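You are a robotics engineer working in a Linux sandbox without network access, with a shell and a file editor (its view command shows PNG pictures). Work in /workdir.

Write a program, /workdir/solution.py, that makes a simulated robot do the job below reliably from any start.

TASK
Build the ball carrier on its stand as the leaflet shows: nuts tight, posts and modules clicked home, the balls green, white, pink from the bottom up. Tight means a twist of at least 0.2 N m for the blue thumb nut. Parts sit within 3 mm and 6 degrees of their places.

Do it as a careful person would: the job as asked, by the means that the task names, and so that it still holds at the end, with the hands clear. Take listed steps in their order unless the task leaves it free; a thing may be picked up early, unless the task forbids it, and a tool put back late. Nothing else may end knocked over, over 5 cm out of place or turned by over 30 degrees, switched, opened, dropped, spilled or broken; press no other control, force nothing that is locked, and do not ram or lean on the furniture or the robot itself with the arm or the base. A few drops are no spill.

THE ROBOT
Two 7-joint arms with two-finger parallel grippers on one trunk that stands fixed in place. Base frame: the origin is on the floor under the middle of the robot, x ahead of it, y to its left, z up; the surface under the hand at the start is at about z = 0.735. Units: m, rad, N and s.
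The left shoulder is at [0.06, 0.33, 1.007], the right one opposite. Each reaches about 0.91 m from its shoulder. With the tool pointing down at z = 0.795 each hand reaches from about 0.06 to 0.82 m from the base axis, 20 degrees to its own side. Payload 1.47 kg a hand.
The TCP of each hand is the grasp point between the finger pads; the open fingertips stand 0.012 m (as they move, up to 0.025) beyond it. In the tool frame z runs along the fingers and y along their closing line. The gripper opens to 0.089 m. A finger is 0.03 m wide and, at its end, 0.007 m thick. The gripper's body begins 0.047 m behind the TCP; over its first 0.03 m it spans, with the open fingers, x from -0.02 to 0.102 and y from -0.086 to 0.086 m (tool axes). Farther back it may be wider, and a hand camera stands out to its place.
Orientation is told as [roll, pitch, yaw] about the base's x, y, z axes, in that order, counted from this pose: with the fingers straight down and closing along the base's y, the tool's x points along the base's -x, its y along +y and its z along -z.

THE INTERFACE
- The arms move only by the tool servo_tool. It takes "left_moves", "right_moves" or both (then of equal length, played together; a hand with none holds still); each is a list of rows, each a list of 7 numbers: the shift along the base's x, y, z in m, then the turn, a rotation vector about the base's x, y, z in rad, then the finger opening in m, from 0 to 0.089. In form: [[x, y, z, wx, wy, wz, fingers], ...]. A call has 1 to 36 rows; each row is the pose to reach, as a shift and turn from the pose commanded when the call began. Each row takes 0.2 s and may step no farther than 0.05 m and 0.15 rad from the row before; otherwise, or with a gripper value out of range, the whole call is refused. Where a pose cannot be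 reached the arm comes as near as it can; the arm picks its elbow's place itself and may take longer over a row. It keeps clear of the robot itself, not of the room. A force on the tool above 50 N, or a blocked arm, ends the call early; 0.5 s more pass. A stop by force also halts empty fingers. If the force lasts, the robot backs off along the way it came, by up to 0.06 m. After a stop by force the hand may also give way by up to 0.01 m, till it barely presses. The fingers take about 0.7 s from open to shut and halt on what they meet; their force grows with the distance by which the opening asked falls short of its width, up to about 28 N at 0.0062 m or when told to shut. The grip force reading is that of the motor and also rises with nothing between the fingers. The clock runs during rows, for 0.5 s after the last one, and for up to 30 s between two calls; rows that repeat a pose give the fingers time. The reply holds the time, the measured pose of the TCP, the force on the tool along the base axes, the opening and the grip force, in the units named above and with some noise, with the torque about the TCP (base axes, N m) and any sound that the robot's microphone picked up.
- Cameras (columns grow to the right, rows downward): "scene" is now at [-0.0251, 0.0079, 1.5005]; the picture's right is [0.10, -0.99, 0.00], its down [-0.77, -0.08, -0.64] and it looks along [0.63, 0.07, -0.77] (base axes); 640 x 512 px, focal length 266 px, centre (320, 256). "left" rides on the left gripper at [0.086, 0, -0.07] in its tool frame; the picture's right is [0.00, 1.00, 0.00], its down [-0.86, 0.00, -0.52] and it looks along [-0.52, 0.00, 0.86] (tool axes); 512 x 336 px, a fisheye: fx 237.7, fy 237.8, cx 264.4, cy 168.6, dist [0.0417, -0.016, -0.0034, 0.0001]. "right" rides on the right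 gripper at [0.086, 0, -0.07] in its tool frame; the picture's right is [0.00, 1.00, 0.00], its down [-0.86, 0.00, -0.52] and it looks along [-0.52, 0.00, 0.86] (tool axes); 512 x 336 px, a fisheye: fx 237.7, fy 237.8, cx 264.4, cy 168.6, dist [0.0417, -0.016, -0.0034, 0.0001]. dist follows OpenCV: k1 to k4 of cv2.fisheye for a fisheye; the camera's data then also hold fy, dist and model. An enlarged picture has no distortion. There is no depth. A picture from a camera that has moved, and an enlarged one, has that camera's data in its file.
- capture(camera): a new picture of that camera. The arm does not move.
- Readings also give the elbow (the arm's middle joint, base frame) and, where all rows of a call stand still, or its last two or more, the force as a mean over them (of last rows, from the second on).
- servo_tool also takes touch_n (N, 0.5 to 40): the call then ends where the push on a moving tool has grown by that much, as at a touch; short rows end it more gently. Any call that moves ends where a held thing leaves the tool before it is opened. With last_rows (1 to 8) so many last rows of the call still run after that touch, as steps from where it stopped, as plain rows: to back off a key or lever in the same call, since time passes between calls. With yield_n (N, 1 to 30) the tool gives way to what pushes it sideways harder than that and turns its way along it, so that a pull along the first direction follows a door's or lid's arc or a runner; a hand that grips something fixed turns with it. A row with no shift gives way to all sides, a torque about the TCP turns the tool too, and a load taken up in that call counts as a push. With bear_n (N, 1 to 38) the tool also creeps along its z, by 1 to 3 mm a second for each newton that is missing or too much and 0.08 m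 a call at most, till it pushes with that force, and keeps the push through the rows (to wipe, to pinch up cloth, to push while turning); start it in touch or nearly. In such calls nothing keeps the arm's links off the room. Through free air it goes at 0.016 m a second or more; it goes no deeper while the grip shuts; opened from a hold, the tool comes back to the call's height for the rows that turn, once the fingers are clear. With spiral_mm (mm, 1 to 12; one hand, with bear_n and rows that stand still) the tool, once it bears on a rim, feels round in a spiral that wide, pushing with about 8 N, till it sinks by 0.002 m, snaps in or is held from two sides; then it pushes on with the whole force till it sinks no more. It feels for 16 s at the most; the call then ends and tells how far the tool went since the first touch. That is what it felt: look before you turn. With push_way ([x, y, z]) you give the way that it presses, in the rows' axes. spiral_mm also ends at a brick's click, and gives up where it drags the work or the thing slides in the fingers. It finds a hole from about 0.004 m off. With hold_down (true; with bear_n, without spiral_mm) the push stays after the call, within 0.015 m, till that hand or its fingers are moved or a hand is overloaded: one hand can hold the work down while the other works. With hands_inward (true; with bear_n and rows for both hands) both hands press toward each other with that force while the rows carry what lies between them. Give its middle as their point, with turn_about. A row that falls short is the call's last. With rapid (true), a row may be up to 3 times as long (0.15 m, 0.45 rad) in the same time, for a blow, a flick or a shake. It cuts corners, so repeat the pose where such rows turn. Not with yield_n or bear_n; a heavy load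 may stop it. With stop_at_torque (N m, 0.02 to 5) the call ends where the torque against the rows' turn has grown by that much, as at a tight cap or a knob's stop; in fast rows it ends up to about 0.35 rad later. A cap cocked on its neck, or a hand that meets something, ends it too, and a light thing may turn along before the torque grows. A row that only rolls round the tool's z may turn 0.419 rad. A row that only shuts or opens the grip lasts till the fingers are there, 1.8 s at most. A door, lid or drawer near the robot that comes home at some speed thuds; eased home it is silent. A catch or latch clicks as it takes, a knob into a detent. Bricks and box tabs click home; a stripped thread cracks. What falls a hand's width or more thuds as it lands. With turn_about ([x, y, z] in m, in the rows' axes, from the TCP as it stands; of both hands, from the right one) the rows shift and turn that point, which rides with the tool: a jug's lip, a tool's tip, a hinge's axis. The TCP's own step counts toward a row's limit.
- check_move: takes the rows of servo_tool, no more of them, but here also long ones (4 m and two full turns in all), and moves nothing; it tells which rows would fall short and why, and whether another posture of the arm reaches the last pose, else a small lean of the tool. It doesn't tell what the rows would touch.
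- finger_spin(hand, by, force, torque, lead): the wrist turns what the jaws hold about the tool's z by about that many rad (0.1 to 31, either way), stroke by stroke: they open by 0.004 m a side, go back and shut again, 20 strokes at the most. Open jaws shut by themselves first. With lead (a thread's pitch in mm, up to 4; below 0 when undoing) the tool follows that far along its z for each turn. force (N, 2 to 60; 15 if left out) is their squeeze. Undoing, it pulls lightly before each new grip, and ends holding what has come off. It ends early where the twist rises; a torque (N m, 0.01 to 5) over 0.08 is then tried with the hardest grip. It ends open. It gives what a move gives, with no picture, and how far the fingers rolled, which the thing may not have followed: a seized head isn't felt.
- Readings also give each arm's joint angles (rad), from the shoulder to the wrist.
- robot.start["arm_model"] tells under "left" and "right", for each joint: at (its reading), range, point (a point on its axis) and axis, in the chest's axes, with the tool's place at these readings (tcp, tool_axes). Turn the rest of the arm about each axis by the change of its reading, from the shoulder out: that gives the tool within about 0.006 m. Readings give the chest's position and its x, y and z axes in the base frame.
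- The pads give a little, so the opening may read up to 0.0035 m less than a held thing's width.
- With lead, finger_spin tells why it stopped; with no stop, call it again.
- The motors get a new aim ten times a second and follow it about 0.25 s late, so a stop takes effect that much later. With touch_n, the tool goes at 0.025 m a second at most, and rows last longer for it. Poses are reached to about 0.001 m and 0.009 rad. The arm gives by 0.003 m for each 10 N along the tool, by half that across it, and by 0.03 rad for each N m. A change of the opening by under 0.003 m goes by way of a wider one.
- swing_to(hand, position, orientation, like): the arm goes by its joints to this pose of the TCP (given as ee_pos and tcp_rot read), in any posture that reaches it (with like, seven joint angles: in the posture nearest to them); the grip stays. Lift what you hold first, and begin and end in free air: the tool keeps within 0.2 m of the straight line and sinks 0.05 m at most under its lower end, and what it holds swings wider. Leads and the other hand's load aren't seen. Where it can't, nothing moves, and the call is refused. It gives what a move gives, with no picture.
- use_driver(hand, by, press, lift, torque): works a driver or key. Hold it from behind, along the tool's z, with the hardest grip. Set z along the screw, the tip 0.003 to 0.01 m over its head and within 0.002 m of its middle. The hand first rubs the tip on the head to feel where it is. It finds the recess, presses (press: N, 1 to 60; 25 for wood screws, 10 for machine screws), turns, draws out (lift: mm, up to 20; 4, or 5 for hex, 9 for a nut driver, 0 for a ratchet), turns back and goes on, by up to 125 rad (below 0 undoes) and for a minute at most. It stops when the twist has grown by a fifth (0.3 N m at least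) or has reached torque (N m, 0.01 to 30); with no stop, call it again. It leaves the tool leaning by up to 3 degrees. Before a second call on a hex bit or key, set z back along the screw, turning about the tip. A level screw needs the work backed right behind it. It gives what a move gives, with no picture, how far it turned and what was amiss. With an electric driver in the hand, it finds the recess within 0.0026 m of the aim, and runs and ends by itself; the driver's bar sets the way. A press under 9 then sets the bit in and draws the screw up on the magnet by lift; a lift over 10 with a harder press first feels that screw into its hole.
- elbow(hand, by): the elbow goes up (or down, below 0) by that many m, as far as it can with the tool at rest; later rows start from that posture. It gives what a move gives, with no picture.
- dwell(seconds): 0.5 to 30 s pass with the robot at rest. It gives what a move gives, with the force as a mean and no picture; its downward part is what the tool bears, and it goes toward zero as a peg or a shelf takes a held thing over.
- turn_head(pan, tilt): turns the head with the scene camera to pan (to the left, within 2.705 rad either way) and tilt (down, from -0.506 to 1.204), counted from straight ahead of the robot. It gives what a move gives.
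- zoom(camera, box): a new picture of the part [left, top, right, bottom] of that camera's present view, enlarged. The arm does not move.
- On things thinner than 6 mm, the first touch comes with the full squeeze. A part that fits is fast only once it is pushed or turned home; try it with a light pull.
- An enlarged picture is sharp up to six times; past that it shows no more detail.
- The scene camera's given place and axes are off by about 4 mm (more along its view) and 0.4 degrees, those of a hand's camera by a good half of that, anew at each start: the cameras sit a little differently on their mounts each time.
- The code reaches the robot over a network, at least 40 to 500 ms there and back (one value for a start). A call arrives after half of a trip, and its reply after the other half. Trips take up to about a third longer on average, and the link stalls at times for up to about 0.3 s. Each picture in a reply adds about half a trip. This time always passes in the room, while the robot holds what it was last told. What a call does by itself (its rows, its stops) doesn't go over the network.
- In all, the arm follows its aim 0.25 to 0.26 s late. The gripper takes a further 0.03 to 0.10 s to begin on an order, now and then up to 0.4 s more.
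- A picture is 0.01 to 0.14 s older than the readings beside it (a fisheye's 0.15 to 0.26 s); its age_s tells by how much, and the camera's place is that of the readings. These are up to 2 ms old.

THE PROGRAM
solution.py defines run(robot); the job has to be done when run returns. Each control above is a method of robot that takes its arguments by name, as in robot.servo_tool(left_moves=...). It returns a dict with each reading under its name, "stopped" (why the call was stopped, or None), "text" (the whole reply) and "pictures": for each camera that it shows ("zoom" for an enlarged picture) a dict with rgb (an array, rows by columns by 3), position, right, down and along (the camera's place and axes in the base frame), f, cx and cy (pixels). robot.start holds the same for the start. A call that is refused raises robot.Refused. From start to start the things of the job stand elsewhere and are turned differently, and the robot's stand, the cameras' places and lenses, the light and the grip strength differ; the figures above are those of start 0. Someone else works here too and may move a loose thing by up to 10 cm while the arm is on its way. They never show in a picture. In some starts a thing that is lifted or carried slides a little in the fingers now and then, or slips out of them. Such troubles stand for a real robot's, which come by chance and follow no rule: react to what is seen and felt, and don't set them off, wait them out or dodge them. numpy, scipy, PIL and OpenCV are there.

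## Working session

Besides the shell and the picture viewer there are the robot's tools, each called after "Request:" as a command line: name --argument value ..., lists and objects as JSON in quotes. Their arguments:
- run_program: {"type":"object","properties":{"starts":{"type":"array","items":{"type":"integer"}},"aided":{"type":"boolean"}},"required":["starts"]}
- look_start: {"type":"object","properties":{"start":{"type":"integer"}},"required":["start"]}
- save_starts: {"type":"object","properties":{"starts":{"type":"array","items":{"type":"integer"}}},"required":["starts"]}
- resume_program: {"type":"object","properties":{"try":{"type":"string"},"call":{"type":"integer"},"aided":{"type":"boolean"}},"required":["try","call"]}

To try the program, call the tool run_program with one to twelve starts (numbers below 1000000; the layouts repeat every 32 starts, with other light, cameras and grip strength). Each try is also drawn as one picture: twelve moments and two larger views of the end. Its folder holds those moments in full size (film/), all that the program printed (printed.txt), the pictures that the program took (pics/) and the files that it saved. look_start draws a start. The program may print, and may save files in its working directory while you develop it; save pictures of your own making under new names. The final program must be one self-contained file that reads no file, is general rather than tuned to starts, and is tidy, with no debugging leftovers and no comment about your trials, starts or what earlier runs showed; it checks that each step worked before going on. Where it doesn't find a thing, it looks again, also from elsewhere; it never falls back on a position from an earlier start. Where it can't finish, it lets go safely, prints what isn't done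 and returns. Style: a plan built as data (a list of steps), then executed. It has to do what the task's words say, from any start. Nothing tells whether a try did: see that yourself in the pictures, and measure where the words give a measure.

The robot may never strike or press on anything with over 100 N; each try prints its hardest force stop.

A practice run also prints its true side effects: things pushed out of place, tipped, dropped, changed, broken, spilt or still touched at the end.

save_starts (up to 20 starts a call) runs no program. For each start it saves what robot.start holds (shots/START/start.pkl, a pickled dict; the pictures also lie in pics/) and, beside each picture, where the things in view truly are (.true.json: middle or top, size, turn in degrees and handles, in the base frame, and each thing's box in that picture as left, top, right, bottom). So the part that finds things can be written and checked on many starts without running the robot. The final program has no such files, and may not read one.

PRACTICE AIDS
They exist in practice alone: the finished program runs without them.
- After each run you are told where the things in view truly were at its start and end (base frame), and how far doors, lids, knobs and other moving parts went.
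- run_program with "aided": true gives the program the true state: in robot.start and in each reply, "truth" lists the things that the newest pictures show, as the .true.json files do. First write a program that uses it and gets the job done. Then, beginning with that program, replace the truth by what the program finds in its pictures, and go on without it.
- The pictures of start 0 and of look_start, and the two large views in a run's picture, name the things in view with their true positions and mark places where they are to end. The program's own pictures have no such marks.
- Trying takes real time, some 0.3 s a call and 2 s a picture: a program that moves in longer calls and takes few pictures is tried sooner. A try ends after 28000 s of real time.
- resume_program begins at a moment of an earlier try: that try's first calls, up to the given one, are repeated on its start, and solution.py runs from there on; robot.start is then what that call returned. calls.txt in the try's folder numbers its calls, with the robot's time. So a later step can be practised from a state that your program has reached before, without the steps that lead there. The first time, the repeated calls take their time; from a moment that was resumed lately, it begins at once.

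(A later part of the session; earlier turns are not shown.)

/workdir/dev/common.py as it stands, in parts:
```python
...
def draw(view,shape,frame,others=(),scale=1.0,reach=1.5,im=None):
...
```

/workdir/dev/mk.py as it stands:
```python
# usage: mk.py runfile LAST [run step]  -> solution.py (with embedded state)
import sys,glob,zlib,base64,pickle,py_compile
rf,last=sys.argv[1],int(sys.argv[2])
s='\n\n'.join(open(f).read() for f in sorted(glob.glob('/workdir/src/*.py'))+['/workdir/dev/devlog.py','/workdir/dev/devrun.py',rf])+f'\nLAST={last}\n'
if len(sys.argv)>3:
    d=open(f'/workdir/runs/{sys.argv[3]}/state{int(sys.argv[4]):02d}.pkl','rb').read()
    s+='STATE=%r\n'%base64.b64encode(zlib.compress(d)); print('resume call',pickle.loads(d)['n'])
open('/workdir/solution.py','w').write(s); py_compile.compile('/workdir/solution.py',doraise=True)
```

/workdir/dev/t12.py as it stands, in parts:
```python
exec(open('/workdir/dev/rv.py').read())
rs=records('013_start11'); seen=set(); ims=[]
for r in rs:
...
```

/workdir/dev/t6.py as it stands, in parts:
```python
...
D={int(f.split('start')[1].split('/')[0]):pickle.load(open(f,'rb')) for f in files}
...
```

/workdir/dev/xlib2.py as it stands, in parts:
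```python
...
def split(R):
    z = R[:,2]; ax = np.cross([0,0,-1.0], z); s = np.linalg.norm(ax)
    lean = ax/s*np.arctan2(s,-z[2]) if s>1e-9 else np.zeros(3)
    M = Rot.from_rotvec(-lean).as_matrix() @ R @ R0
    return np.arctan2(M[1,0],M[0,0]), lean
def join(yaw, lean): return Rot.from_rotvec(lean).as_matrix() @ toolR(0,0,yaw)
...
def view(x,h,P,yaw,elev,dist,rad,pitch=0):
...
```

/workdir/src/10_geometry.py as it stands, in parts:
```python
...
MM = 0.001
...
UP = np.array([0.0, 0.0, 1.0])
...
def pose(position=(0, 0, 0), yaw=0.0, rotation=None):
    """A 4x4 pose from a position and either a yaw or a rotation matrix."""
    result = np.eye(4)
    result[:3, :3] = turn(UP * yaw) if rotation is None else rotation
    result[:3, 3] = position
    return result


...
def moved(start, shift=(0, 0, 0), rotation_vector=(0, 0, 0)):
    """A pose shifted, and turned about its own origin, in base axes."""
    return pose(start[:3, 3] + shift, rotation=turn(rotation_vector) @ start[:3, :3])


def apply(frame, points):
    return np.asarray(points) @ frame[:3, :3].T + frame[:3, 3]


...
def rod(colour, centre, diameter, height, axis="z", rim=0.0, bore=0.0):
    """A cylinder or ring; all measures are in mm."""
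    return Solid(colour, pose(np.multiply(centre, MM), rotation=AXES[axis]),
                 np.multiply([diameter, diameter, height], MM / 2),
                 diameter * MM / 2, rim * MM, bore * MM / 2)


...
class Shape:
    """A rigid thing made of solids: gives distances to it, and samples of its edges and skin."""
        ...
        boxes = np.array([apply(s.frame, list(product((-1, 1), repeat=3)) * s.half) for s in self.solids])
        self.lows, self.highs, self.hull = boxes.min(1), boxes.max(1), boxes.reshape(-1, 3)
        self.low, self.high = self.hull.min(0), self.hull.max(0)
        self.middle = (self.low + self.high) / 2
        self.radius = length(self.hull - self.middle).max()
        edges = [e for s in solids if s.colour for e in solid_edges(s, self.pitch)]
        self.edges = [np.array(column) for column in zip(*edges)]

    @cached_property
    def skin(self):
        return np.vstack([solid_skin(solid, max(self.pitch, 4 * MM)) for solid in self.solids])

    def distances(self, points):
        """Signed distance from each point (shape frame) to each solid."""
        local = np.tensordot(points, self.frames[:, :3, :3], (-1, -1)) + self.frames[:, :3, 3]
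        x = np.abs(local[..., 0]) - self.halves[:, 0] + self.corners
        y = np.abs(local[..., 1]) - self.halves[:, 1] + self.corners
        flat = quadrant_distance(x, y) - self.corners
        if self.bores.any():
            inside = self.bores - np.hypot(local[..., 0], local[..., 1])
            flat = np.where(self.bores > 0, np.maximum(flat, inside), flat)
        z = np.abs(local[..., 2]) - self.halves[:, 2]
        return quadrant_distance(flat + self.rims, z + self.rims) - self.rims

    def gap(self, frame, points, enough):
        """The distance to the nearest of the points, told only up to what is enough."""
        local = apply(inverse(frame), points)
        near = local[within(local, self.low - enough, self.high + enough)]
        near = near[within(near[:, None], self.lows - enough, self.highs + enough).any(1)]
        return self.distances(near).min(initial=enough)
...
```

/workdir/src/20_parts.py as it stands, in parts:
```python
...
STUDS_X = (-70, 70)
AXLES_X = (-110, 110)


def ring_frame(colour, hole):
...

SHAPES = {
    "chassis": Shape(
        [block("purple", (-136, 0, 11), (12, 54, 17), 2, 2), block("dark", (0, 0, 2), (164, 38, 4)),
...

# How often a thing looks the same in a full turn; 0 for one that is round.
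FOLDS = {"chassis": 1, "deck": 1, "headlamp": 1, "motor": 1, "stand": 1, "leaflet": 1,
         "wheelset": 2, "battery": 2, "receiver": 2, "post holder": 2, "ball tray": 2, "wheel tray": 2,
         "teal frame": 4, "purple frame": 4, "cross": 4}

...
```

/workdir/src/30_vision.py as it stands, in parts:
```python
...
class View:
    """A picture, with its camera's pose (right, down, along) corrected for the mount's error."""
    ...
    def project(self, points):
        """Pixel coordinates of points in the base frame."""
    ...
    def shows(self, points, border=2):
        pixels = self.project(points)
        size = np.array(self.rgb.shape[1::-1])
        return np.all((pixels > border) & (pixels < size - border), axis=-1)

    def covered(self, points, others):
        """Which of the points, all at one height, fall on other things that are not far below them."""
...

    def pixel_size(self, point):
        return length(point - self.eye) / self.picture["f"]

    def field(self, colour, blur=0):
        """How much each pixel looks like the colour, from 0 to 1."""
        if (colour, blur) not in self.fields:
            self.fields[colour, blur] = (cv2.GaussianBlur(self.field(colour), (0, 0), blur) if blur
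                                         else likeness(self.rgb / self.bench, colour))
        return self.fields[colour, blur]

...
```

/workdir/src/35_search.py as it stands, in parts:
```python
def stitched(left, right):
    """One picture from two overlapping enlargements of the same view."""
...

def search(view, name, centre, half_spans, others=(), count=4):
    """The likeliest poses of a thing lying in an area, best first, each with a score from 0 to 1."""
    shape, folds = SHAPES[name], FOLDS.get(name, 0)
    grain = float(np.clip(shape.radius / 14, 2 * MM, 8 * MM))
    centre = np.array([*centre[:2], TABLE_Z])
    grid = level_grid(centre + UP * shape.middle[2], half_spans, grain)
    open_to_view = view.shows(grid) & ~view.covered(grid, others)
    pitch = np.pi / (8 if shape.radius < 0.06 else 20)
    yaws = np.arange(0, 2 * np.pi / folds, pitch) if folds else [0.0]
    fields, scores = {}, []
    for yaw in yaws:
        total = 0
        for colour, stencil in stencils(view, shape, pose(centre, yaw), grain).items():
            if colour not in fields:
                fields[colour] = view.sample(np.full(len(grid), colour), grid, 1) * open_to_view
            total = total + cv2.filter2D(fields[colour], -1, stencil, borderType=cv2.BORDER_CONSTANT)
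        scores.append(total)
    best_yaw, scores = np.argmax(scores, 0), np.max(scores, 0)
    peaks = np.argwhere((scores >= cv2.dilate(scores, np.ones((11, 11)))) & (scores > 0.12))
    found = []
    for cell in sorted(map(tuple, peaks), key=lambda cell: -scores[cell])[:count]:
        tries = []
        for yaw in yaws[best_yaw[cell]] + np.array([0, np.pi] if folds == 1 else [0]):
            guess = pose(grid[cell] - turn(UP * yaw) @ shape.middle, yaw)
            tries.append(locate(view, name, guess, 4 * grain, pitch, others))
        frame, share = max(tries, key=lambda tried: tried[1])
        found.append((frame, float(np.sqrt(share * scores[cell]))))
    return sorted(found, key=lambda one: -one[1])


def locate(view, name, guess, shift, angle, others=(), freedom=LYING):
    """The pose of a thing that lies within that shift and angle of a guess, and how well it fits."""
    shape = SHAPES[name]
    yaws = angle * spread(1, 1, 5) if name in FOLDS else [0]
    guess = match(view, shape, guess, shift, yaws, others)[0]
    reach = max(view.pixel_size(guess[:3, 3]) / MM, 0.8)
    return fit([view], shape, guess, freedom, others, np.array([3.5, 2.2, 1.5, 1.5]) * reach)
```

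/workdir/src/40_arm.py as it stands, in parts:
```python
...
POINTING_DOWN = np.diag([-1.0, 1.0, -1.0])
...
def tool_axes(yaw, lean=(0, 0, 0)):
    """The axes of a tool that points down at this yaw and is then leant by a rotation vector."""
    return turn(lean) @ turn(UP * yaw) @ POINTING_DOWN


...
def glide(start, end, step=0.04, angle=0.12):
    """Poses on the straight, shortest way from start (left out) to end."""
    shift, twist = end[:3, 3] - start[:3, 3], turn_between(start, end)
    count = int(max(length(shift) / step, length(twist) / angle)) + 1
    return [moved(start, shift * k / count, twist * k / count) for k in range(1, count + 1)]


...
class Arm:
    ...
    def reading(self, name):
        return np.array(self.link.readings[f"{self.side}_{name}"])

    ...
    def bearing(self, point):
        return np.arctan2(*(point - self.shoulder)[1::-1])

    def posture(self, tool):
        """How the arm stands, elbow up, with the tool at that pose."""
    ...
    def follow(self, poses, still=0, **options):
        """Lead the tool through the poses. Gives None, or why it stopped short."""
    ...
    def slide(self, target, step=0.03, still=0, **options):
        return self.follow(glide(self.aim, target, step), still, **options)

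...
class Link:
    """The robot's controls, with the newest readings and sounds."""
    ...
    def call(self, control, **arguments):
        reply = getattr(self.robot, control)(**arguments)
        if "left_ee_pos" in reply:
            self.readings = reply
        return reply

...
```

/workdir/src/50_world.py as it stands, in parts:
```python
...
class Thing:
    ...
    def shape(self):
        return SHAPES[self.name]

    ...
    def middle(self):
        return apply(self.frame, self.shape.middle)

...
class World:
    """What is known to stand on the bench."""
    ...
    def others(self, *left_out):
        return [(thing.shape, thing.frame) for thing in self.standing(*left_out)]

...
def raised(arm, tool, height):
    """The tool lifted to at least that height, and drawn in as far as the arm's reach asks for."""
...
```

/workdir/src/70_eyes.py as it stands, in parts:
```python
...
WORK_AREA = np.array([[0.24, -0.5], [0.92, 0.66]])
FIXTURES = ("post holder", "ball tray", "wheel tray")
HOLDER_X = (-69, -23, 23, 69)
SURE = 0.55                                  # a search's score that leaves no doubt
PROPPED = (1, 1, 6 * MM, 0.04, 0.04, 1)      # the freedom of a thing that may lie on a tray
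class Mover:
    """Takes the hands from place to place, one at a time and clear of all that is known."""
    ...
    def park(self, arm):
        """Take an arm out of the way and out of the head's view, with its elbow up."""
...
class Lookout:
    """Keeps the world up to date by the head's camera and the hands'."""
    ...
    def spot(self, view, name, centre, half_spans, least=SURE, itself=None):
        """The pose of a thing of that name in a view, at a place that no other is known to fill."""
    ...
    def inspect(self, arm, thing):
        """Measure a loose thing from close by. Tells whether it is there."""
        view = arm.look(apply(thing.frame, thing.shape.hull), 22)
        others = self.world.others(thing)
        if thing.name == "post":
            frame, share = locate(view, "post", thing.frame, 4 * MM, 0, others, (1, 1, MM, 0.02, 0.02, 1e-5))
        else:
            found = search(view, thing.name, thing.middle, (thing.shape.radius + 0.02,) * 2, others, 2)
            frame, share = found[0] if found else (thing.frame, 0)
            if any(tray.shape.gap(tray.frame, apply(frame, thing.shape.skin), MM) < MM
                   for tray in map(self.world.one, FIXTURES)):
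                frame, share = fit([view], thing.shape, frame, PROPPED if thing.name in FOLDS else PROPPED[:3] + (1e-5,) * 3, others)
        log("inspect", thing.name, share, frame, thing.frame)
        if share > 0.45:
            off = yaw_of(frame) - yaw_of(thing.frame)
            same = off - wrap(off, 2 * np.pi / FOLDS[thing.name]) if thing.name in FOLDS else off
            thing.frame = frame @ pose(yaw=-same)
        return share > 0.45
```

```bash
cd /workdir && cat dev/t7.py; cat dev/t8.py; cat dev/r_data.py; ls shots | tr '\n' ' '
```

```text
exec(open('/workdir/dev/t6.py').read().split("if __name__")[0])
ks=list(map(int,sys.argv[1].split(','))) if len(sys.argv)>1 else list(D)
for k in ks:
    t0=time.time(); v=View(stitched(*D[k]['tiles'])); T=truth(k)
    st=search(v,'stand',[0.58,0.08],[0.36,0.6])
    stand=st[0][0]; line=['stand %.2f/%.2f (%.0f %.0f %.0f)'%(st[0][1],st[1][1],stand[0,3]*1e3,stand[1,3]*1e3,np.degrees(yaw_of(stand)))]
    others=[]
    for dy in (0.045,0.82):
        fr,sh=locate(v,'leaflet',pose(stand[:3,3]+[0.14,dy,0]),0.08,0.2)
        fr,sh=locate(v,'leaflet',fr,0.02,0.04)
        line.append('leaf %.2f (%.0f %.0f %.0f)'%(sh,*((fr-stand)[:2,3]*1e3),np.degrees(yaw_of(fr)))); others.append((SHAPES['leaflet'],fr))
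    for n in ('post holder','ball tray','wheel tray','gear'):
        F=search(v,n,stand[:3,3],[0.3,0.62],others); fr=F[0][0]
        line.append('%s %.2f/%.2f (%.0f %.0f %.0f)'%(n,F[0][1],F[1][1] if len(F)>1 else 0,*((fr-stand)[:2,3]*1e3),np.degrees(yaw_of(fr))))
        if n=='post holder': others+=[(SHAPES['post'],fr@pose([x*MM,0,0.015])) for x in (-69,-23,23,69)]
    print(k,' '.join(line)); line=[]
    for n in "chassis,deck,wheelset,teal frame,purple frame,cross,green ball,white ball,pink ball,battery,receiver,motor,headlamp,nut".split(','):
        F=search(v,n,stand[:3,3]+[0,0.03,0],[0.33,0.56],others); s=''
        if n not in T: T[n]=[dict(centre=[0,0],yaw=0)]
        for fr,sc in F[:len(T[n])+1]:
            c=apply(fr,SHAPES[n].middle); e=min(T[n],key=lambda t:length(c[:2]-t['centre'][:2])); err=length(c[:2]-e['centre'][:2])*1e3
            ye=abs(np.degrees(wrap(yaw_of(fr)-np.radians(e['yaw']),2*np.pi/FOLDS.get(n,1000))))
            s+=' %s%.2f'%('*' if err<22 and ye<6 else '' ,sc)
        line.append(n[:7]+s)
    print('   ',' |'.join(line),'%.0fs'%(time.time()-t0),flush=True)
# offline planner check on true layouts
exec(open('/workdir/dev/t6.py').read().split("if __name__")[0])
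STANDS={0:(611,105),1:(610,207),2:(574,109),3:(528,63),4:(619,160),5:(516,14),6:(672,55),7:(516,58),9:(567,119),11:(627,53),13:(571,152),14:(529,174),15:(677,118),17:(585,108),18:(523,108),8:(522,210)}
class FakeArm(Arm):
    def __init__(s,side): s.side=side; s.sign=1 if side=='left' else -1; s.shoulder=np.array([0.06,s.sign*0.33,1.007])
class FakeView:
    def __init__(s,c): s.c=c
    def sample(s,col,p,b): return ((p[...,0]>s.c[0]-0.265)&(p[...,1]>s.c[1]-0.44)).astype(float)
def layout(k):
    w=World(); c=np.array([*STANDS[k],735])*MM
    for n,d,yaw in (('stand',(0,0),-90),('post holder',(58,-300),90),('ball tray',(-10,-300),90),('wheel tray',(33,274),90),('gear',(-77,505),0),('leaflet',(148,10),0),('leaflet',(148,800),0)):
        w.things.append(Thing(n,pose(c+np.array([*d,0])*MM,np.radians(yaw)),'fixed'))
    for x in (-69,-23,23,69): w.things.append(Thing('post',w.one('post holder').frame@pose([x*MM,0,0.015])))
    for n,ts in truth(k).items():
        for t in ts:
            if n not in SHAPES: continue
            yaw=np.radians(t['yaw']); p=np.array(t['centre'])-turn(UP*yaw)@SHAPES[n].middle; p[2]=max(0.735,p[2]) if n=='wheelset' or 'ball' in n else 0.735
            w.things.append(Thing(n,pose(p,yaw)))
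    return w,FakeView(c)
def log(*a): pass
if __name__=='__main__':
  arms=[FakeArm('left'),FakeArm('right')]
  for k in map(int,sys.argv[1].split(',')):
    w,view=layout(k); out=[]; T0=time.time(); P=Planner(w,arms)
    for st in PLAN:
        t0=time.time()
        for tries in range(8):
            try: move,spot=P.next_move(st,view)
            except Trouble as e: out.append('%s:NONE'%st.part); move=None; break
            if spot is None: break
            out.append('<%s %s%d/%.1f to %d,%d>'%(move.thing.name,move.arm.side[0],move.pick.lean,move.cost,*(spot[:2,3]*1e3))); move.thing.frame=spot
        th=move.thing if move else w.named(st.part,'loose')[0]
        if move:
            a=move.arm; berth=st.berth(w)
            s=moved(th.frame@move.pick.tool,UP*LIFT); g=moved(berth.frame@move.place.tool,UP*berth.hover)
            r=route(a,s,g,None,move.pick.width,w.cloud(th),(th.shape,inverse(move.pick.tool)))
            if move.cost>1.5 or not r: out.append('%s:%s%d/%.1f%s'%(st.part[:6],a.side[0],move.pick.lean,move.cost,'' if r else ' NOROUTE'))
        th.frame=st.target(w); th.state='built'
        if time.time()-t0>10: out.append('[%s %.0fs]'%(st.part[:4],time.time()-t0))
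    print(k,' '.join(out),'%.0fs'%(time.time()-T0),flush=True)
import pickle
def run(robot):
    link=Link(robot); arms=[Arm(link,s) for s in ('left','right')]
    for arm in arms:
        park=pose([0.27,arm.sign*0.54,1.08],rotation=tool_axes(arm.sign*2.6))
        arm.follow(arm.sweep(arm.aim,park,arm.roll)); t=link.readings['clock']
        r=link.call('swing_to',hand=arm.side,position=list(park[:3,3]),orientation=[0,0,arm.sign*2.6],like=[-0.78,-0.6,0,2.25,0,1.5,-1.3])
        print(np.round(arm.reading('joint angles'),1),round(link.readings['clock']-t,1))
    link.call('turn_head',pan=0.08,tilt=0.9)
    whole=link.call('capture',camera='scene')['pictures']['scene']
    v=View(whole)
    px=v.project(np.array([[x,y,z] for x,z in ((0.24,0.735),(0.92,0.735),(0.75,0.93)) for y in (-0.5,0.66)]))
    lo,hi=px.min(0),px.max(0)
    h=hi[1]-lo[1]; w=h*1.25; n=int(np.ceil((hi[0]-lo[0])/w))
    tiles=[]
    for x in np.linspace(lo[0],hi[0]-w,n):
        box=[int(x),int(lo[1]),int(x)+int(w),int(lo[1])+int(h)]
        r=link.call('zoom',camera='scene',box=box); tiles.append(r['pictures']['zoom'])
    pickle.dump(dict(whole=whole,tiles=tiles,truth=r.get('truth')),open('scene.pkl','wb'))
0 1 10 11 12 13 14 15 16 17 18 19 2 3 4 5 6 7 8 9 
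```

```bash
cd /workdir && cat dev/t6.py | head -14; python - <<'E'
import re
s=open('/workdir/src/20_parts.py').read()
s=s.replace('''SHAPES = {
    "chassis"''','''def post(x=0, z=0):
    return [rod("", (x, 0, z - 4.5), 8, 10), rod("cream", (x, 0, z + 35), 15.2, 70),
            rod("cream", (x, 0, z + 111), 11.8, 82), rod("cream", (x, 0, z + 163.5), 7.1, 23, rim=1.5)]


SHAPES = {
    "chassis"''')
s=re.sub(r'    "post": Shape\(\[rod.*?\], 3\),\n','    "post": Shape(post(), 3),\n',s,flags=re.S,count=1)
s=s.replace('''# How often a thing looks''','''SHAPES["full post holder"] = Shape(
    SHAPES["post holder"].solids + [solid for x in HOLDER_X for solid in post(x, 15)], 4)

# How often a thing looks''')
s=s.replace('''AXLES_X = (-110, 110)
''','''AXLES_X = (-110, 110)
HOLDER_X = (-69, -23, 23, 69)
''')
s=s.replace('''"post holder": 2, "ball tray": 2, "wheel tray": 2,
         "teal''','''"post holder": 2, "full post holder": 2,
         "ball tray": 2, "wheel tray": 2, "teal''')
open('/workdir/src/20_parts.py','w').write(s)
s=open('/workdir/src/70_eyes.py').read()
s=s.replace('HOLDER_X = (-69, -23, 23, 69)\n','')
open('/workdir/src/70_eyes.py','w').write(s)
E
cat > /tmp/a.py <<'E'
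exec(open('/workdir/dev/t6.py').read().split("if __name__")[0])
c,h=WORK_AREA.mean(0),np.ptp(WORK_AREA,axis=0)/2
for k in D:
    v=View(stitched(*D[k]['tiles'])); t0=time.time()
    st=search(v,'stand',c,h)[0][0]
    print(k,' | '.join(n+' '+' '.join('%.2f(%d,%d)'%(s,*((f-st)[:2,3]*1e3)) for f,s in search(v,n,c,h)[:2]) for n in ('full post holder','post holder','ball tray')),'%.0fs'%(time.time()-t0),flush=True)
E
python /tmp/a.py
```

```text
exec(open('/workdir/dev/common.py').read())
import time
files=sorted(glob.glob('/workdir/runs/00[89]_start*/scene.pkl'),key=lambda f:int(f.split('start')[1].split('/')[0]))
D={int(f.split('start')[1].split('/')[0]):pickle.load(open(f,'rb')) for f in files}
NAMES={'cart chassis':'chassis','wheelset':'wheelset','cart deck':'deck','teal rack frame':'teal frame','purple rack frame':'purple frame','green cargo ball':'green ball','white cargo ball':'white ball','pink cargo ball':'pink ball','rack cross':'cross','blue thumb nut':'nut','drive motor':'motor','battery block':'battery','receiver block':'receiver','headlamp':'headlamp'}
def truth(k):
    T={}
    for t in json.load(open(f'/workdir/shots/{k%32}/pics/000_scene.true.json'))['things']: T.setdefault(NAMES.get(t['name'],t['name']),[]).append(t)
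    return T
import json
if __name__=='__main__':
  for k in map(int,sys.argv[2].split(',')) if len(sys.argv)>2 else D:
    d=D[k]; v=View(stitched(*d['tiles'])); T=truth(k)
    for n in sys.argv[1].split(','):
0 full post holder 0.60(59,-299) 0.33(0,-283) | post holder 0.65(59,-298) 0.63(-10,-278) | ball tray 0.71(-10,-299) 0.50(66,-319) 5s
1 full post holder 0.58(57,-298) 0.45(34,-295) | post holder 0.66(58,-298) 0.65(-18,-279) | ball tray 0.72(-11,-298) 0.55(332,-596) 4s
2 full post holder 0.56(58,-296) 0.42(34,-289) | post holder 0.65(59,-296) 0.63(-16,-313) | ball tray 0.65(-9,-297) 0.52(247,-502) 3s
3 full post holder 0.32(6,-280) 0.21(272,-497) | post holder 0.65(60,-299) 0.63(-17,-315) | ball tray 0.72(-10,-300) 0.52(247,-504) 3s
4 full post holder 0.40(29,-291) 0.33(17,-246) | post holder 0.67(64,-298) 0.65(-13,-278) | ball tray 0.70(-6,-299) 0.50(71,-319) 4s
5 full post holder 0.57(60,-299) 0.28(215,-182) | post holder 0.66(-8,-279) 0.64(-8,-315) | ball tray 0.73(-10,-300) 0.56(247,-504) 3s
6 full post holder 0.59(56,-298) 0.34(2,-280) | post holder 0.64(58,-298) 0.64(-19,-313) | ball tray 0.71(-12,-298) 0.54(-218,-502) 4s
7 full post holder 0.58(61,-295) 0.20(304,-493) | post holder 0.64(63,-297) 0.48(-16,21) | ball tray 0.59(-7,-298) 0.52(251,-501) 4s
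9 full post holder 0.59(61,-301) 0.40(36,-294) | post holder 0.70(-7,-280) 0.67(62,-301) | ball tray 0.68(-8,-301) 0.52(249,-506) 4s
11 full post holder 0.59(57,-302) 0.42(35,-294) | post holder 0.66(58,-302) 0.62(-20,-319) | ball tray 0.67(-13,-301) 0.53(-222,-507) 3s
13 full post holder 0.59(58,-300) 0.42(31,-295) | post holder 0.66(59,-301) 0.64(-18,-279) | ball tray 0.68(-11,-300) 0.52(-219,-507) 4s
14 full post holder 0.19(332,-575) 0.16(138,-648) | post holder 0.61(60,-299) 0.57(-17,-280) | ball tray 0.67(-10,-300) 0.51(-198,-506) 4s
15 full post holder 0.55(57,-302) 0.40(137,-236) | post holder 0.65(58,-301) 0.64(-19,-280) | ball tray 0.73(-12,-301) 0.50(64,-321) 4s
17 full post holder 0.39(36,-296) 0.29(174,-262) | post holder 0.64(-18,-281) 0.62(60,-302) | ball tray 0.67(-11,-301) 0.52(252,-513) 4s
18 full post holder 0.60(61,-299) 0.16(336,-539) | post holder 0.65(61,-299) 0.50(-11,-279) | ball tray 0.74(-7,-300) 0.48(68,-320) 3s
50 full post holder 0.58(59,-296) 0.39(37,-245) | post holder 0.65(59,-297) 0.63(-17,-277) | ball tray 0.76(-9,-297) 0.50(66,-318) 3s
```

```bash
cd /workdir && python - <<'E'
s=open('/workdir/src/35_search.py').read()
s=s.replace("tries.append(locate(view, name, guess, 4 * grain, pitch, others))","tries.append(locate(view, LOOKS.get(name, name), guess, 4 * grain, pitch, others))")
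open('/workdir/src/35_search.py','w').write(s)
s=open('/workdir/src/20_parts.py').read()
s=s.replace('''post(x, 15)], 4)
''','''post(x, 15)], 4)
LOOKS = {"post holder": "full post holder"}      # things that are best known by what they hold
''')
open('/workdir/src/20_parts.py','w').write(s)
E
sed -i "s/('full post holder','post holder','ball tray')/('post holder',)/; s/\[:2\]) for n/[:4]) for n/" /tmp/a.py; python /tmp/a.py
```

```text
0 post holder 0.80(59,-299) 0.62(33,-292) 0.29(-15,0) 0.00(228,-614) 2s
1 post holder 0.80(57,-298) 0.59(26,-294) 0.56(21,-294) 0.24(68,287) 3s
2 post holder 0.78(58,-296) 0.48(27,-330) 0.28(-15,-21) 0.11(225,-623) 2s
3 post holder 0.77(59,-300) 0.52(26,-286) 0.39(-3,-317) 0.21(69,253) 2s
4 post holder 0.80(63,-298) 0.56(28,-291) 0.48(28,-335) 0.12(268,-581) 3s
5 post holder 0.54(26,-283) 0.46(22,-324) 0.41(-160,-499) 0.35(-83,-499) 2s
6 post holder 0.80(56,-298) 0.62(28,-289) 0.46(-2,-321) 0.26(-8,289) 3s
7 post holder 0.79(62,-296) 0.41(26,-238) 0.37(4,-315) 0.26(-15,2) 2s
9 post holder 0.81(61,-301) 0.51(22,-290) 0.45(27,-335) 0.26(-15,28) 3s
11 post holder 0.79(57,-302) 0.62(35,-294) 0.38(-8,-321) 0.27(-8,245) 2s
13 post holder 0.82(58,-300) 0.61(31,-295) 0.60(31,-295) 0.26(332,-583) 2s
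14 post holder 0.75(57,-300) 0.44(14,-292) 0.39(12,-333) 0.25(-10,254) 2s
15 post holder 0.79(57,-302) 0.62(27,-295) 0.61(28,-295) 0.27(-8,256) 2s
17 post holder 0.76(59,-303) 0.53(27,-294) 0.40(-10,-325) 0.22(71,291) 2s
18 post holder 0.80(61,-299) 0.58(31,-290) 0.26(-12,251) 0.22(63,253) 2s
50 post holder 0.78(59,-296) 0.54(26,-286) 0.26(-10,250) 0.20(65,254) 2s
```

```bash
cd /workdir && sed -i 's/FIXTURES = ("post holder", "ball tray", "wheel tray")/FIXTURES = ("ball tray", "post holder", "wheel tray")/' src/70_eyes.py && cat > /tmp/a.py <<'E'
exec(open('/workdir/dev/t6.py').read().split("if __name__")[0])
c,h=WORK_AREA.mean(0),np.ptp(WORK_AREA,axis=0)/2
for k in D:
    v=View(stitched(*D[k]['tiles'])); t0=time.time(); w=World(); L=Lookout(None,w,None); out=[]
    w.things.append(Thing('stand',L.spot(v,'stand',c,h),'fixed')); st=w.things[0].frame
    for aside in (0.01, 0.8):
            guess = pose(st[:3, 3] + [0.145, aside, 0])
            frame = locate(v, "leaflet", guess, 0.09, 0.15)[0]
            w.things.append(Thing("leaflet", locate(v, "leaflet", frame, 0.02, 0.04)[0], "fixed"))
    for n in FIXTURES:
        out.append(n+' '+' '.join('%.2f(%d,%d)'%(s,*((f-st)[:2,3]*1e3)) for f,s in search(v,n,c,h,w.others())[:2]))
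        w.things.append(Thing(n,L.spot(v,n,c,h),'fixed'))
    print(k,' | '.join(out),flush=True)
E
python /tmp/a.py
```

```text
0 ball tray 0.71(-10,-299) 0.50(66,-319) | post holder 0.80(59,-299) 0.25(-9,246) | wheel tray 0.64(35,274) 0.60(278,-544)
1 ball tray 0.72(-11,-298) 0.55(332,-596) | post holder 0.80(57,-298) 0.26(-10,248) | wheel tray 0.79(35,272) 0.52(-250,-542)
2 ball tray 0.65(-9,-297) 0.52(247,-502) | post holder 0.78(58,-296) 0.23(-226,-496) | wheel tray 0.58(33,272) 0.57(283,-540)
3 ball tray 0.72(-10,-300) 0.52(247,-504) | post holder 0.77(59,-300) 0.25(-11,253) | wheel tray 0.91(34,274) 0.48(282,-543)
4 ball tray 0.70(-6,-299) 0.50(71,-319) | post holder 0.80(63,-298) 0.27(-13,289) | wheel tray 0.79(31,274) 0.53(-246,-546)Traceback (most recent call last):
  File "/tmp/a.py", line 11, in <module>
    out.append(n+' '+' '.join('%.2f(%d,%d)'%(s,*((f-st)[:2,3]*1e3)) for f,s in search(v,n,c,h,w.others())[:2]))
                                                                               ~~~~~~^^^^^^^^^^^^^^^^^^^^
  File "/workdir/src/35_search.py", line 39, in search
    open_to_view = view.shows(grid) & ~view.covered(grid, others)
                                       ~~~~~~~~~~~~^^^^^^^^^^^^^^
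  File "/workdir/src/30_vision.py", line 62, in covered
    skin = apply(frame, solid_skin(solid, max(solid.half) / 3))
  File "/workdir/src/10_geometry.py", line 40, in apply
    return np.asarray(points) @ frame[:3, :3].T + frame[:3, 3]
                                ~~~~~^^^^^^^^
TypeError: 'NoneType' object is not subscriptable
```

```bash
cd /workdir && cat > /tmp/b.py <<'E'
exec(open('/workdir/dev/t6.py').read().split("if __name__")[0])
c,h=WORK_AREA.mean(0),np.ptp(WORK_AREA,axis=0)/2
v=View(stitched(*D[5]['tiles'])); w=World(); L=Lookout(None,w,None)
for n in ('stand','ball tray'): w.things.append(Thing(n,L.spot(v,n,c,h),'fixed'))
st=w.things[0].frame
F=search(v,'post holder',c,h,w.others())
print([('%.2f(%d,%d)'%(s,*((f-st)[:2,3]*1e3))) for f,s in F])
g=pose(st[:3,3]+[0.058,-0.3,0],np.pi/2)
for d in ([0,0],[0.01,0],[0,0.02],[0,-0.02]):
  f,s=locate(v,'full post holder',moved(g,[*d,0]),4*0.0069,np.pi/20,w.others()); print(s,(f-st)[:2,3]*1e3)
im=draw(v,SHAPES['full post holder'],F[0][0])
b=(v.field('bench')*255).astype(np.uint8); wd=(v.field('wood')*255).astype(np.uint8)
cv2.imwrite('/tmp/m.png',np.vstack([im,cv2.merge([b,wd,wd])]))
E
python /tmp/b.py
```

```text
['0.41(-160,-499)', '0.35(-83,-499)', '0.28(171,-498)', '0.27(235,-498)']
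0.9006080627441406 [  60.51 -299.91]
0.9006080627441406 [  60.51 -299.91]
0.9006080627441406 [  60.51 -299.91]
0.9006080627441406 [  60.51 -299.91]
```

View /tmp/m.png

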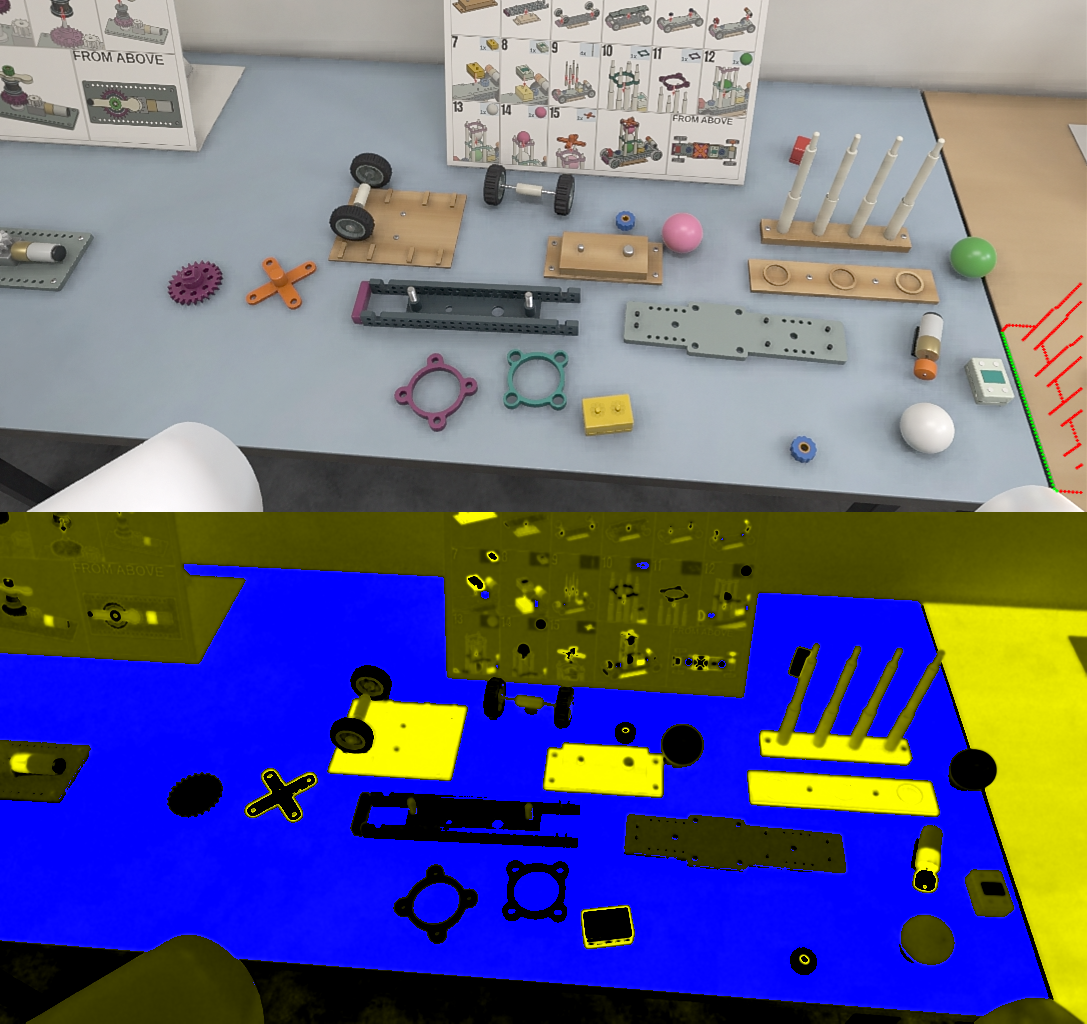

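```bash
cd /workdir && python - <<'E'
s=open('/workdir/src/30_vision.py').read()
s=s.replace('''    def pixel_size(self, point):''','''    @cached_property
    def bench_top(self):
        """A mask of the bench top, with all that lies on it."""
        _, labels, stats, _ = cv2.connectedComponentsWithStats((self.field("bench", 3) > 0.7).astype(np.uint8))
        large = 1 + np.flatnonzero(stats[1:, cv2.CC_STAT_AREA] > 0.01 * labels.size)
        mask = np.zeros(labels.shape, np.uint8)
        if len(large):
            cv2.fillConvexPoly(mask, cv2.convexHull(cv2.findNonZero(np.isin(labels, large).astype(np.uint8))), 1)
        return cv2.dilate(mask, np.ones((9, 9)))

    def over_bench(self, points):
        return cv2.remap(self.bench_top, self.project(points).astype(np.float32), None, cv2.INTER_NEAREST) > 0

    def pixel_size(self, point):''')
open('/workdir/src/30_vision.py','w').write(s)
s=open('/workdir/src/35_search.py').read()
s=s.replace('''    open_to_view = view.shows(grid) & ~view.covered(grid, others)
''','''    open_to_view = view.shows(grid) & ~view.covered(grid, others)
    if half_spans[0] > 0.17:
        open_to_view &= view.over_bench(grid - UP * shape.middle[2])
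''')
open('/workdir/src/35_search.py','w').write(s)
E
python /tmp/a.py
```

```text
0 ball tray 0.71(-10,-299) 0.50(66,-319) | post holder 0.80(59,-299) 0.31(90,-380) | wheel tray 0.64(35,274) 0.23(189,-307)
1 ball tray 0.72(-11,-298) 0.51(65,-319) | post holder 0.80(57,-298) 0.29(131,-384) | wheel tray 0.79(35,272) 0.21(196,-346)
2 ball tray 0.65(-9,-297) 0.46(68,-318) | post holder 0.78(58,-296) 0.24(134,-293) | wheel tray 0.58(33,272)
3 ball tray 0.72(-10,-300) 0.52(66,-283) | post holder 0.77(59,-300) 0.25(-11,253) | wheel tray 0.91(34,274) 0.22(187,-372)
4 ball tray 0.70(-6,-299) 0.50(71,-319) | post holder 0.80(63,-298) 0.37(95,-377) | wheel tray 0.79(31,274) 0.15(134,-353)
5 ball tray 0.73(-10,-300) 0.48(67,-284) | post holder 0.79(60,-299) 0.27(129,-256) | wheel tray 0.76(34,275)
6 ball tray 0.71(-12,-298) 0.50(65,-319) | post holder 0.80(56,-298) 0.26(-8,289) | wheel tray 0.77(36,273) 0.24(133,-355)
7 ball tray 0.59(-7,-298) 0.50(70,-317) | post holder 0.79(62,-296) 0.22(65,211) | wheel tray 0.57(31,274) 0.20(192,-323)
9 ball tray 0.68(-8,-301) 0.51(68,-285) | post holder 0.81(61,-301) 0.20(55,257) | wheel tray 0.79(33,276) 0.20(129,-370)
11 ball tray 0.67(-13,-301) 0.51(64,-322) | post holder 0.79(57,-302) 0.27(-8,245) | wheel tray 0.78(37,275) 0.26(190,-319)
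13 ball tray 0.68(-11,-300) 0.50(66,-284) | post holder 0.82(58,-300) 0.29(84,-379) | wheel tray 0.80(35,274)
14 ball tray 0.67(-10,-300) 0.47(67,-320) | post holder 0.75(57,-300) 0.28(88,-378) | wheel tray 0.94(34,276) 0.24(137,-346)
15 ball tray 0.73(-12,-301) 0.50(64,-321) | post holder 0.79(57,-302) 0.34(137,-236) | wheel tray 0.86(36,278) 0.24(189,-306)
17 ball tray 0.67(-11,-301) 0.52(67,-322) | post holder 0.76(59,-303) 0.29(108,-393) | wheel tray 0.94(35,277) 0.21(188,-371)
18 ball tray 0.74(-7,-300) 0.48(68,-320) | post holder 0.80(61,-299) 0.31(120,-394) | wheel tray 0.94(32,274) 0.25(153,-360)
50 ball tray 0.76(-9,-297) 0.50(66,-318) | post holder 0.78(59,-296) 0.31(123,-394) | wheel tray 0.69(35,273) 0.24(149,-357)
```

```bash
cd /workdir && python - <<'E'
s=open('/workdir/src/35_search.py').read()
s=s.replace('''    if half_spans[0] > 0.17:
        open_to_view''','''    if bounded:
        open_to_view''').replace("others=(), count=4):\n    \"\"\"The likeliest poses of a thing lying in an area, best first, each with a score from 0 to 1.\"\"\"",
"others=(), count=5, bounded=True):\n    \"\"\"The likeliest poses of a thing lying in an area, best first, each with a score from 0 to 1.\n\n    A bounded search leaves out what lies beyond the bench top's edges.\n    \"\"\"")
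open('/workdir/src/35_search.py','w').write(s)
s=open('/workdir/src/70_eyes.py').read()
s=s.replace('FIXTURES = ("ball tray", "post holder", "wheel tray")','FIXTURES = ("post holder", "ball tray", "wheel tray")').replace("* 2, others, 2)","* 2, others, 2, False)")
open('/workdir/src/70_eyes.py','w').write(s)
import re,numpy as np
for run in ('013_start11','013_start7','011_start5','011_start11'):
    for l in open(f'runs/{run}/arms.txt'):
        m=re.search(r' ([lr]) (\[.*?\]) (\[.*?\]) q (\[.*?\])',l)
        if m:
            q=eval(m.group(4))
            if (abs(q[0])>2 or abs(q[2])>1.5) and last!=np.round(q[2],0): print(run,l.split()[0],m.group(1),m.group(2),q)
            last=np.round(q[2],0) if (abs(q[0])>2 or abs(q[2])>1.5) else None
E
python /tmp/a.py | cut -c1-150; grep -l "elbow" runs/*/calls.txt
```

```text
013_start11 8 r [0.4851, 0.0315, 0.8409] [-1.321, -1.138, 1.773, 1.735, 0.831, 1.185, 1.246]
013_start11 274 l [0.4005, -0.1309, 0.8337] [-1.285, -0.976, 1.899, 1.709, 0.988, 1.222, -1.215]
013_start11 298 l [0.361, -0.289, 0.8304] [-1.588, -1.124, 2.224, 1.004, 0.829, 1.335, -2.349]
013_start11 322 r [0.6849, -0.2955, 0.9536] [-2.288, -1.14, 1.621, 1.227, 0.988, 1.602, 1.175]
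013_start11 348 r [0.6834, -0.2504, 0.9527] [-2.276, -0.944, 1.922, 1.227, 0.698, 1.464, 1.354]
013_start11 540 r [0.6822, -0.1611, 0.9541] [-2.238, -1.052, 1.857, 1.035, 0.813, 1.597, 1.497]
013_start11 567 l [0.4172, 0.1063, 0.828] [-1.295, -0.258, 1.857, 2.389, 0.384, 0.717, -1.604]
013_start11 635 r [0.268, -0.5435, 1.0805] [-2.227, 1.353, 2.438, 2.155, -0.82, 2.093, -0.297]
013_start11 680 r [0.2692, -0.5398, 1.0799] [-2.183, 1.381, 2.445, 2.152, -0.827, 2.122, -0.262]
013_start7 8 r [0.3564, -0.0357, 0.8389] [-0.782, -1.168, 1.564, 2.278, 0.93, 1.155, 1.145]
013_start7 53 l [0.2683, 0.5397, 1.0795] [-2.583, 1.07, 2.421, 2.208, -0.639, 1.817, -0.56]
013_start7 133 l [0.3923, -0.134, 0.825] [-1.489, -0.686, 2.297, 1.765, 0.609, 0.97, -1.002]
013_start7 158 r [0.3505, 0.2751, 0.8337] [-1.529, -1.052, 2.238, 1.134, 0.789, 1.293, -2.354]
013_start7 228 l [0.4471, 0.0842, 0.9991] [-1.1, 0.325, 1.642, 1.974, 0.026, 1.23, -1.688]
0 post holder 0.80(59,-299) 0.62(33,-292) | ball tray 0.71(-10,-299) 0.43(71,309) | wheel tray 0.64(35,274) 0.23(189,-307)
1 post holder 0.80(57,-298) 0.59(26,-294) | ball tray 0.72(-11,-298) 0.43(71,235) | wheel tray 0.79(35,272) 0.21(196,-346)
2 post holder 0.78(58,-296) 0.48(27,-330) | ball tray 0.65(-9,-297) 0.38(86,329) | wheel tray 0.58(33,272)
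3 post holder 0.77(59,-300) 0.52(26,-286) | ball tray 0.72(-10,-300) 0.43(72,310) | wheel tray 0.91(34,274) 0.22(187,-372)
4 post holder 0.80(63,-298) 0.56(28,-291) | ball tray 0.70(-6,-299) 0.41(68,310) | wheel tray 0.79(31,274) 0.15(134,-353)
5 post holder 0.79(60,-299) 0.54(26,-283) | ball tray 0.73(-10,-300) 0.23(55,293) | wheel tray 0.76(34,275)
6 post holder 0.80(56,-298) 0.62(28,-289) | ball tray 0.71(-12,-298) 0.27(54,261) | wheel tray 0.77(36,273) 0.24(133,-355)
7 post holder 0.79(62,-296) 0.41(26,-238) | ball tray 0.59(-7,-298) 0.39(-5,-198) | wheel tray 0.57(31,274) 0.20(192,-323)
9 post holder 0.81(61,-301) 0.51(22,-290) | ball tray 0.68(-8,-301) 0.36(-20,333) | wheel tray 0.79(33,276) 0.20(129,-370)
11 post holder 0.79(57,-302) 0.62(35,-294) | ball tray 0.67(-13,-301) 0.26(176,-335) | wheel tray 0.78(37,275) 0.26(190,-319)
13 post holder 0.82(58,-300) 0.61(31,-295) | ball tray 0.68(-11,-300) 0.32(63,239) | wheel tray 0.80(35,274)
14 post holder 0.75(57,-300) 0.44(14,-292) | ball tray 0.67(-10,-300) 0.42(73,241) | wheel tray 0.94(34,276) 0.24(137,-346)
15 post holder 0.79(57,-302) 0.62(27,-295) | ball tray 0.73(-12,-301) 0.42(-1,312) | wheel tray 0.86(36,278) 0.24(189,-306)
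17 post holder 0.76(59,-303) 0.53(27,-294) | ball tray 0.67(-11,-301) 0.43(74,242) | wheel tray 0.94(35,277) 0.21(188,-371)
18 post holder 0.80(61,-299) 0.58(31,-290) | ball tray 0.74(-7,-300) 0.42(70,238) | wheel tray 0.94(32,274) 0.25(153,-360)
50 post holder 0.78(59,-296) 0.54(26,-286) | ball tray 0.76(-9,-297) 0.42(-3,309) | wheel tray 0.69(35,273) 0.24(149,-357)
runs/008_start0/calls.txt
runs/008_start1/calls.txt
runs/008_start18/calls.txt
runs/008_start2/calls.txtTraceback (most recent call last):
  File "<stdin>", line 12, in <module>
FileNotFoundError: [Errno 2] No such file or directory: 'runs/011_start5/arms.txt'
```

```bash
cd /workdir && cat > dev/r_exp.py <<'E'
def run(robot):
    link=Link(robot); w=World(); m=Mover(link,w); rng=np.random.default_rng(1)
    for a in m.arms: m.park(a)
    foot=np.array([0,0,0.135])
    for arm,p,yaw in ((m.arms[1],[0.55,0.05,1.03],1.6),(m.arms[0],[0.55,0.1,1.03],-1.0),(m.arms[1],[0.5,-0.1,1.03],-0.5)):
        g=pose(p,rotation=tool_axes(yaw)); hi=raised(arm,g,1.09); t=link.readings['clock']
        for o in m.arms:
            if o is not arm and not o.parked:
                link.call('swing_to',hand=o.side,position=[0.27,o.sign*0.54,1.08],orientation=[0,0,o.sign*2.6],like=[-0.78,-0.6,0,2.25,0,1.5,-1.3]); o.parked=True
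        like=[-arm.sign*arm.bearing(hi[:3,3]),0.1,0,1.6,0,1.3,arm.sign*(arm.posture(hi).roll-np.pi)]
        rot=Rotation.from_matrix(hi[:3,:3]@POINTING_DOWN).as_euler('xyz')
        link.call('swing_to',hand=arm.side,position=list(hi[:3,3]),orientation=list(rot),like=[float(x) for x in like]); arm.parked=False
        print(arm.side,np.round(like,2),arm.reading('joint angles'),round(link.readings['clock']-t,1))
        arm.aim=arm.tool; arm.slide(moved(g,UP*0.014),0.012)
        def err(t): return (apply(arm.tool,foot)-apply(t,foot))/MM
        for mode in ('repeat','repeat','settle'):
            g=moved(g,[*rng.normal(size=2)*0.004,0]); out=[]
            arm.slide(moved(g,UP*0.012),0.012)
            arm.slide(g,0.003,still=1)
            for k in range(4):
                e=err(g); out.append('%.1f,%.1f,%.1f'%tuple(e))
                if mode=='repeat':
                    arm.aim=moved(g,e*MM); arm.follow(glide(arm.aim,moved(g,UP*0.009),0.005)+glide(moved(g,UP*0.009),g,0.003),still=1)
                else:
                    arm.aim=moved(g,e*MM); arm.slide(g,still=2)
            out.append('%.1f,%.1f,%.1f'%tuple(err(g)))
            for k in range(3):
                t=moved(g,-UP*0.002*(k+1)); arm.slide(t,0.0011,touch_n=3); out.append('d %.1f,%.1f,%.1f'%tuple(err(t)))
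            print(mode,' | '.join(out))
E
python dev/mk.py dev/r_exp.py 0
```

```text
(no output)
```

Request:
run_program --starts '[5]'

```text
start 5: the program ran to its end; ended at 164 s after 92 calls; force stops 0; side effects: none; picture: runs/014_start5/film.png
truly, at the start (base frame, m): cart chassis middle [0.435, 0.171, 0.758], turned -89.0 degrees; wheelset middle [0.583, 0.337, 0.765], turned -90.0 degrees; wheelset middle [0.614, 0.116, 0.763], turned -6.0 degrees; cart deck middle [0.428, -0.15, 0.743], turned -92.0 degrees; teal rack frame middle [0.349, 0.078, 0.74], turned 93.0 degrees; purple rack frame middle [0.325, 0.189, 0.74], turned 58.0 degrees; green cargo ball middle [0.547, -0.452, 0.761], turned -167.0 degrees; white cargo ball middle [0.315, -0.344, 0.761], turned -27.0 degrees; pink cargo ball middle [0.557, -0.088, 0.761], turned -71.0 degrees; rack cross middle [0.457, 0.413, 0.747], turned 178.0 degrees; blue thumb nut middle [0.288, -0.215, 0.742], turned 128.0 degrees; blue thumb nut middle [0.585, -0.015, 0.742], turned -120.0 degrees; drive motor middle [0.418, -0.37, 0.752], turned 71.0 degrees; battery block middle [0.309, -0.005, 0.75], turned 11.0 degrees; receiver block middle [0.383, -0.433, 0.746], turned 92.0 degrees; headlamp middle [0.728, -0.265, 0.75], turned 69.0 degrees
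truly, at the end (base frame, m): cart chassis middle [0.435, 0.171, 0.758], turned -89.0 degrees; wheelset middle [0.583, 0.337, 0.765], turned -90.0 degrees; wheelset middle [0.614, 0.116, 0.763], turned -6.0 degrees; cart deck middle [0.428, -0.15, 0.743], turned -92.0 degrees; teal rack frame middle [0.349, 0.078, 0.74], turned 93.0 degrees; purple rack frame middle [0.325, 0.189, 0.74], turned 58.0 degrees; green cargo ball middle [0.547, -0.452, 0.761], turned -167.0 degrees; white cargo ball middle [0.315, -0.344, 0.761], turned -27.0 degrees; pink cargo ball middle [0.557, -0.088, 0.761], turned -71.0 degrees; rack cross middle [0.457, 0.413, 0.747], turned 178.0 degrees; blue thumb nut middle [0.288, -0.215, 0.742], turned 128.0 degrees; blue thumb nut middle [0.585, -0.015, 0.742], turned -120.0 degrees; drive motor middle [0.418, -0.37, 0.752], turned 71.0 degrees; battery block middle [0.309, -0.005, 0.75], turned 11.0 degrees; receiver block middle [0.383, -0.433, 0.746], turned 92.0 degrees; headlamp middle [0.728, -0.265, 0.75], turned 69.0 degrees
right [0.66 0.1  0.   1.6  0.   1.3  2.2 ] [ 0.641  0.635  0.042  0.794 -0.028  1.712  2.213] 4.9
repeat -0.1,0.7,-0.1 | -0.7,-0.4,-0.3 | -0.4,0.8,-0.1 | 0.2,-1.4,1.3 | -0.4,0.6,0.2 | d 0.8,0.5,-0.1 | d 1.7,0.7,0.4 | d 0.4,1.4,-0.1
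repeat 0.7,1.6,-0.3 | -0.6,0.0,-0.7 | 2.2,-1.3,0.2 | -1.8,-0.4,0.4 | -0.0,0.8,0.3 | d 1.1,0.6,0.0 | d -0.1,0.9,0.8 | d -0.3,0.8,0.4
settle 0.2,1.5,0.5 | -0.8,-0.3,-0.8 | 0.6,-1.3,0.0 | -0.4,0.8,0.9 | 0.7,-0.4,-0.9 | d 0.8,0.0,-1.1 | d 0.8,1.2,-0.5 | d 0.6,1.1,-0.6
left [0.44 0.1  0.   1.6  0.   1.3  2.58] [ 0.421  0.23   0.021  1.4   -0.005  1.51   2.585] 9.8
repeat 0.9,-0.4,0.5 | -0.6,1.8,-0.8 | 0.9,-1.5,-0.7 | -0.2,-0.4,1.0 | 0.3,-0.0,-0.5 | d -0.8,0.2,-0.9 | d -0.5,1.2,-0.7 | d -0.9,-0.2,-0.2
repeat -0.2,0.5,-0.6 | 0.4,-0.4,-0.5 | -0.6,-0.3,0.5 | -0.2,1.1,0.2 | 0.8,0.1,-0.4 | d 1.2,-1.1,0.1 | d 0.7,-1.9,-0.3 | d 0.5,-1.5,0.2
settle 0.6,-0.5,-0.4 | -0.5,0.7,0.5 | 0.5,-0.7,-0.3 | -0.6,0.5,-0.4 | 0.3,0.2,0.4 | d 0.3,-0.8,-0.8 | d 0.2,-0.0,0.2 | d -0.9,-1.1,-0.3
right [ 0.48  0.1   0.    1.6   0.    1.3  -2.16] [ 0.358  0.072  0.131  1.604 -0.009  1.471 -2.155] 7.8
repeat 1.2,-2.1,0.3 | -0.5,1.1,0.6 | -0.2,-0.5,-0.8 | -0.0,0.4,0.0 | 0.5,0.6,-0.1 | d 0.6,0.6,-0.2 | d -0.5,0.4,0.5 | d -0.4,0.7,0.1
repeat -0.2,0.2,0.4 | 0.1,0.1,-0.8 | 0.0,0.2,0.3 | 0.4,1.3,0.9 | -0.5,-0.6,-1.0 | d -0.4,-1.9,-0.9 | d -0.4,-1.4,-0.4 | d -0.6,-1.7,-0.3
settle -0.3,-0.8,-0.8 | 0.2,-0.9,-0.3 | 0.4,0.3,-0.3 | 0.5,-0.0,0.6 | -0.6,0.1,0.0 | d -0.6,0.5,0.9 | d 0.3,0.1,0.7 | d -0.8,0.5,0.3
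```

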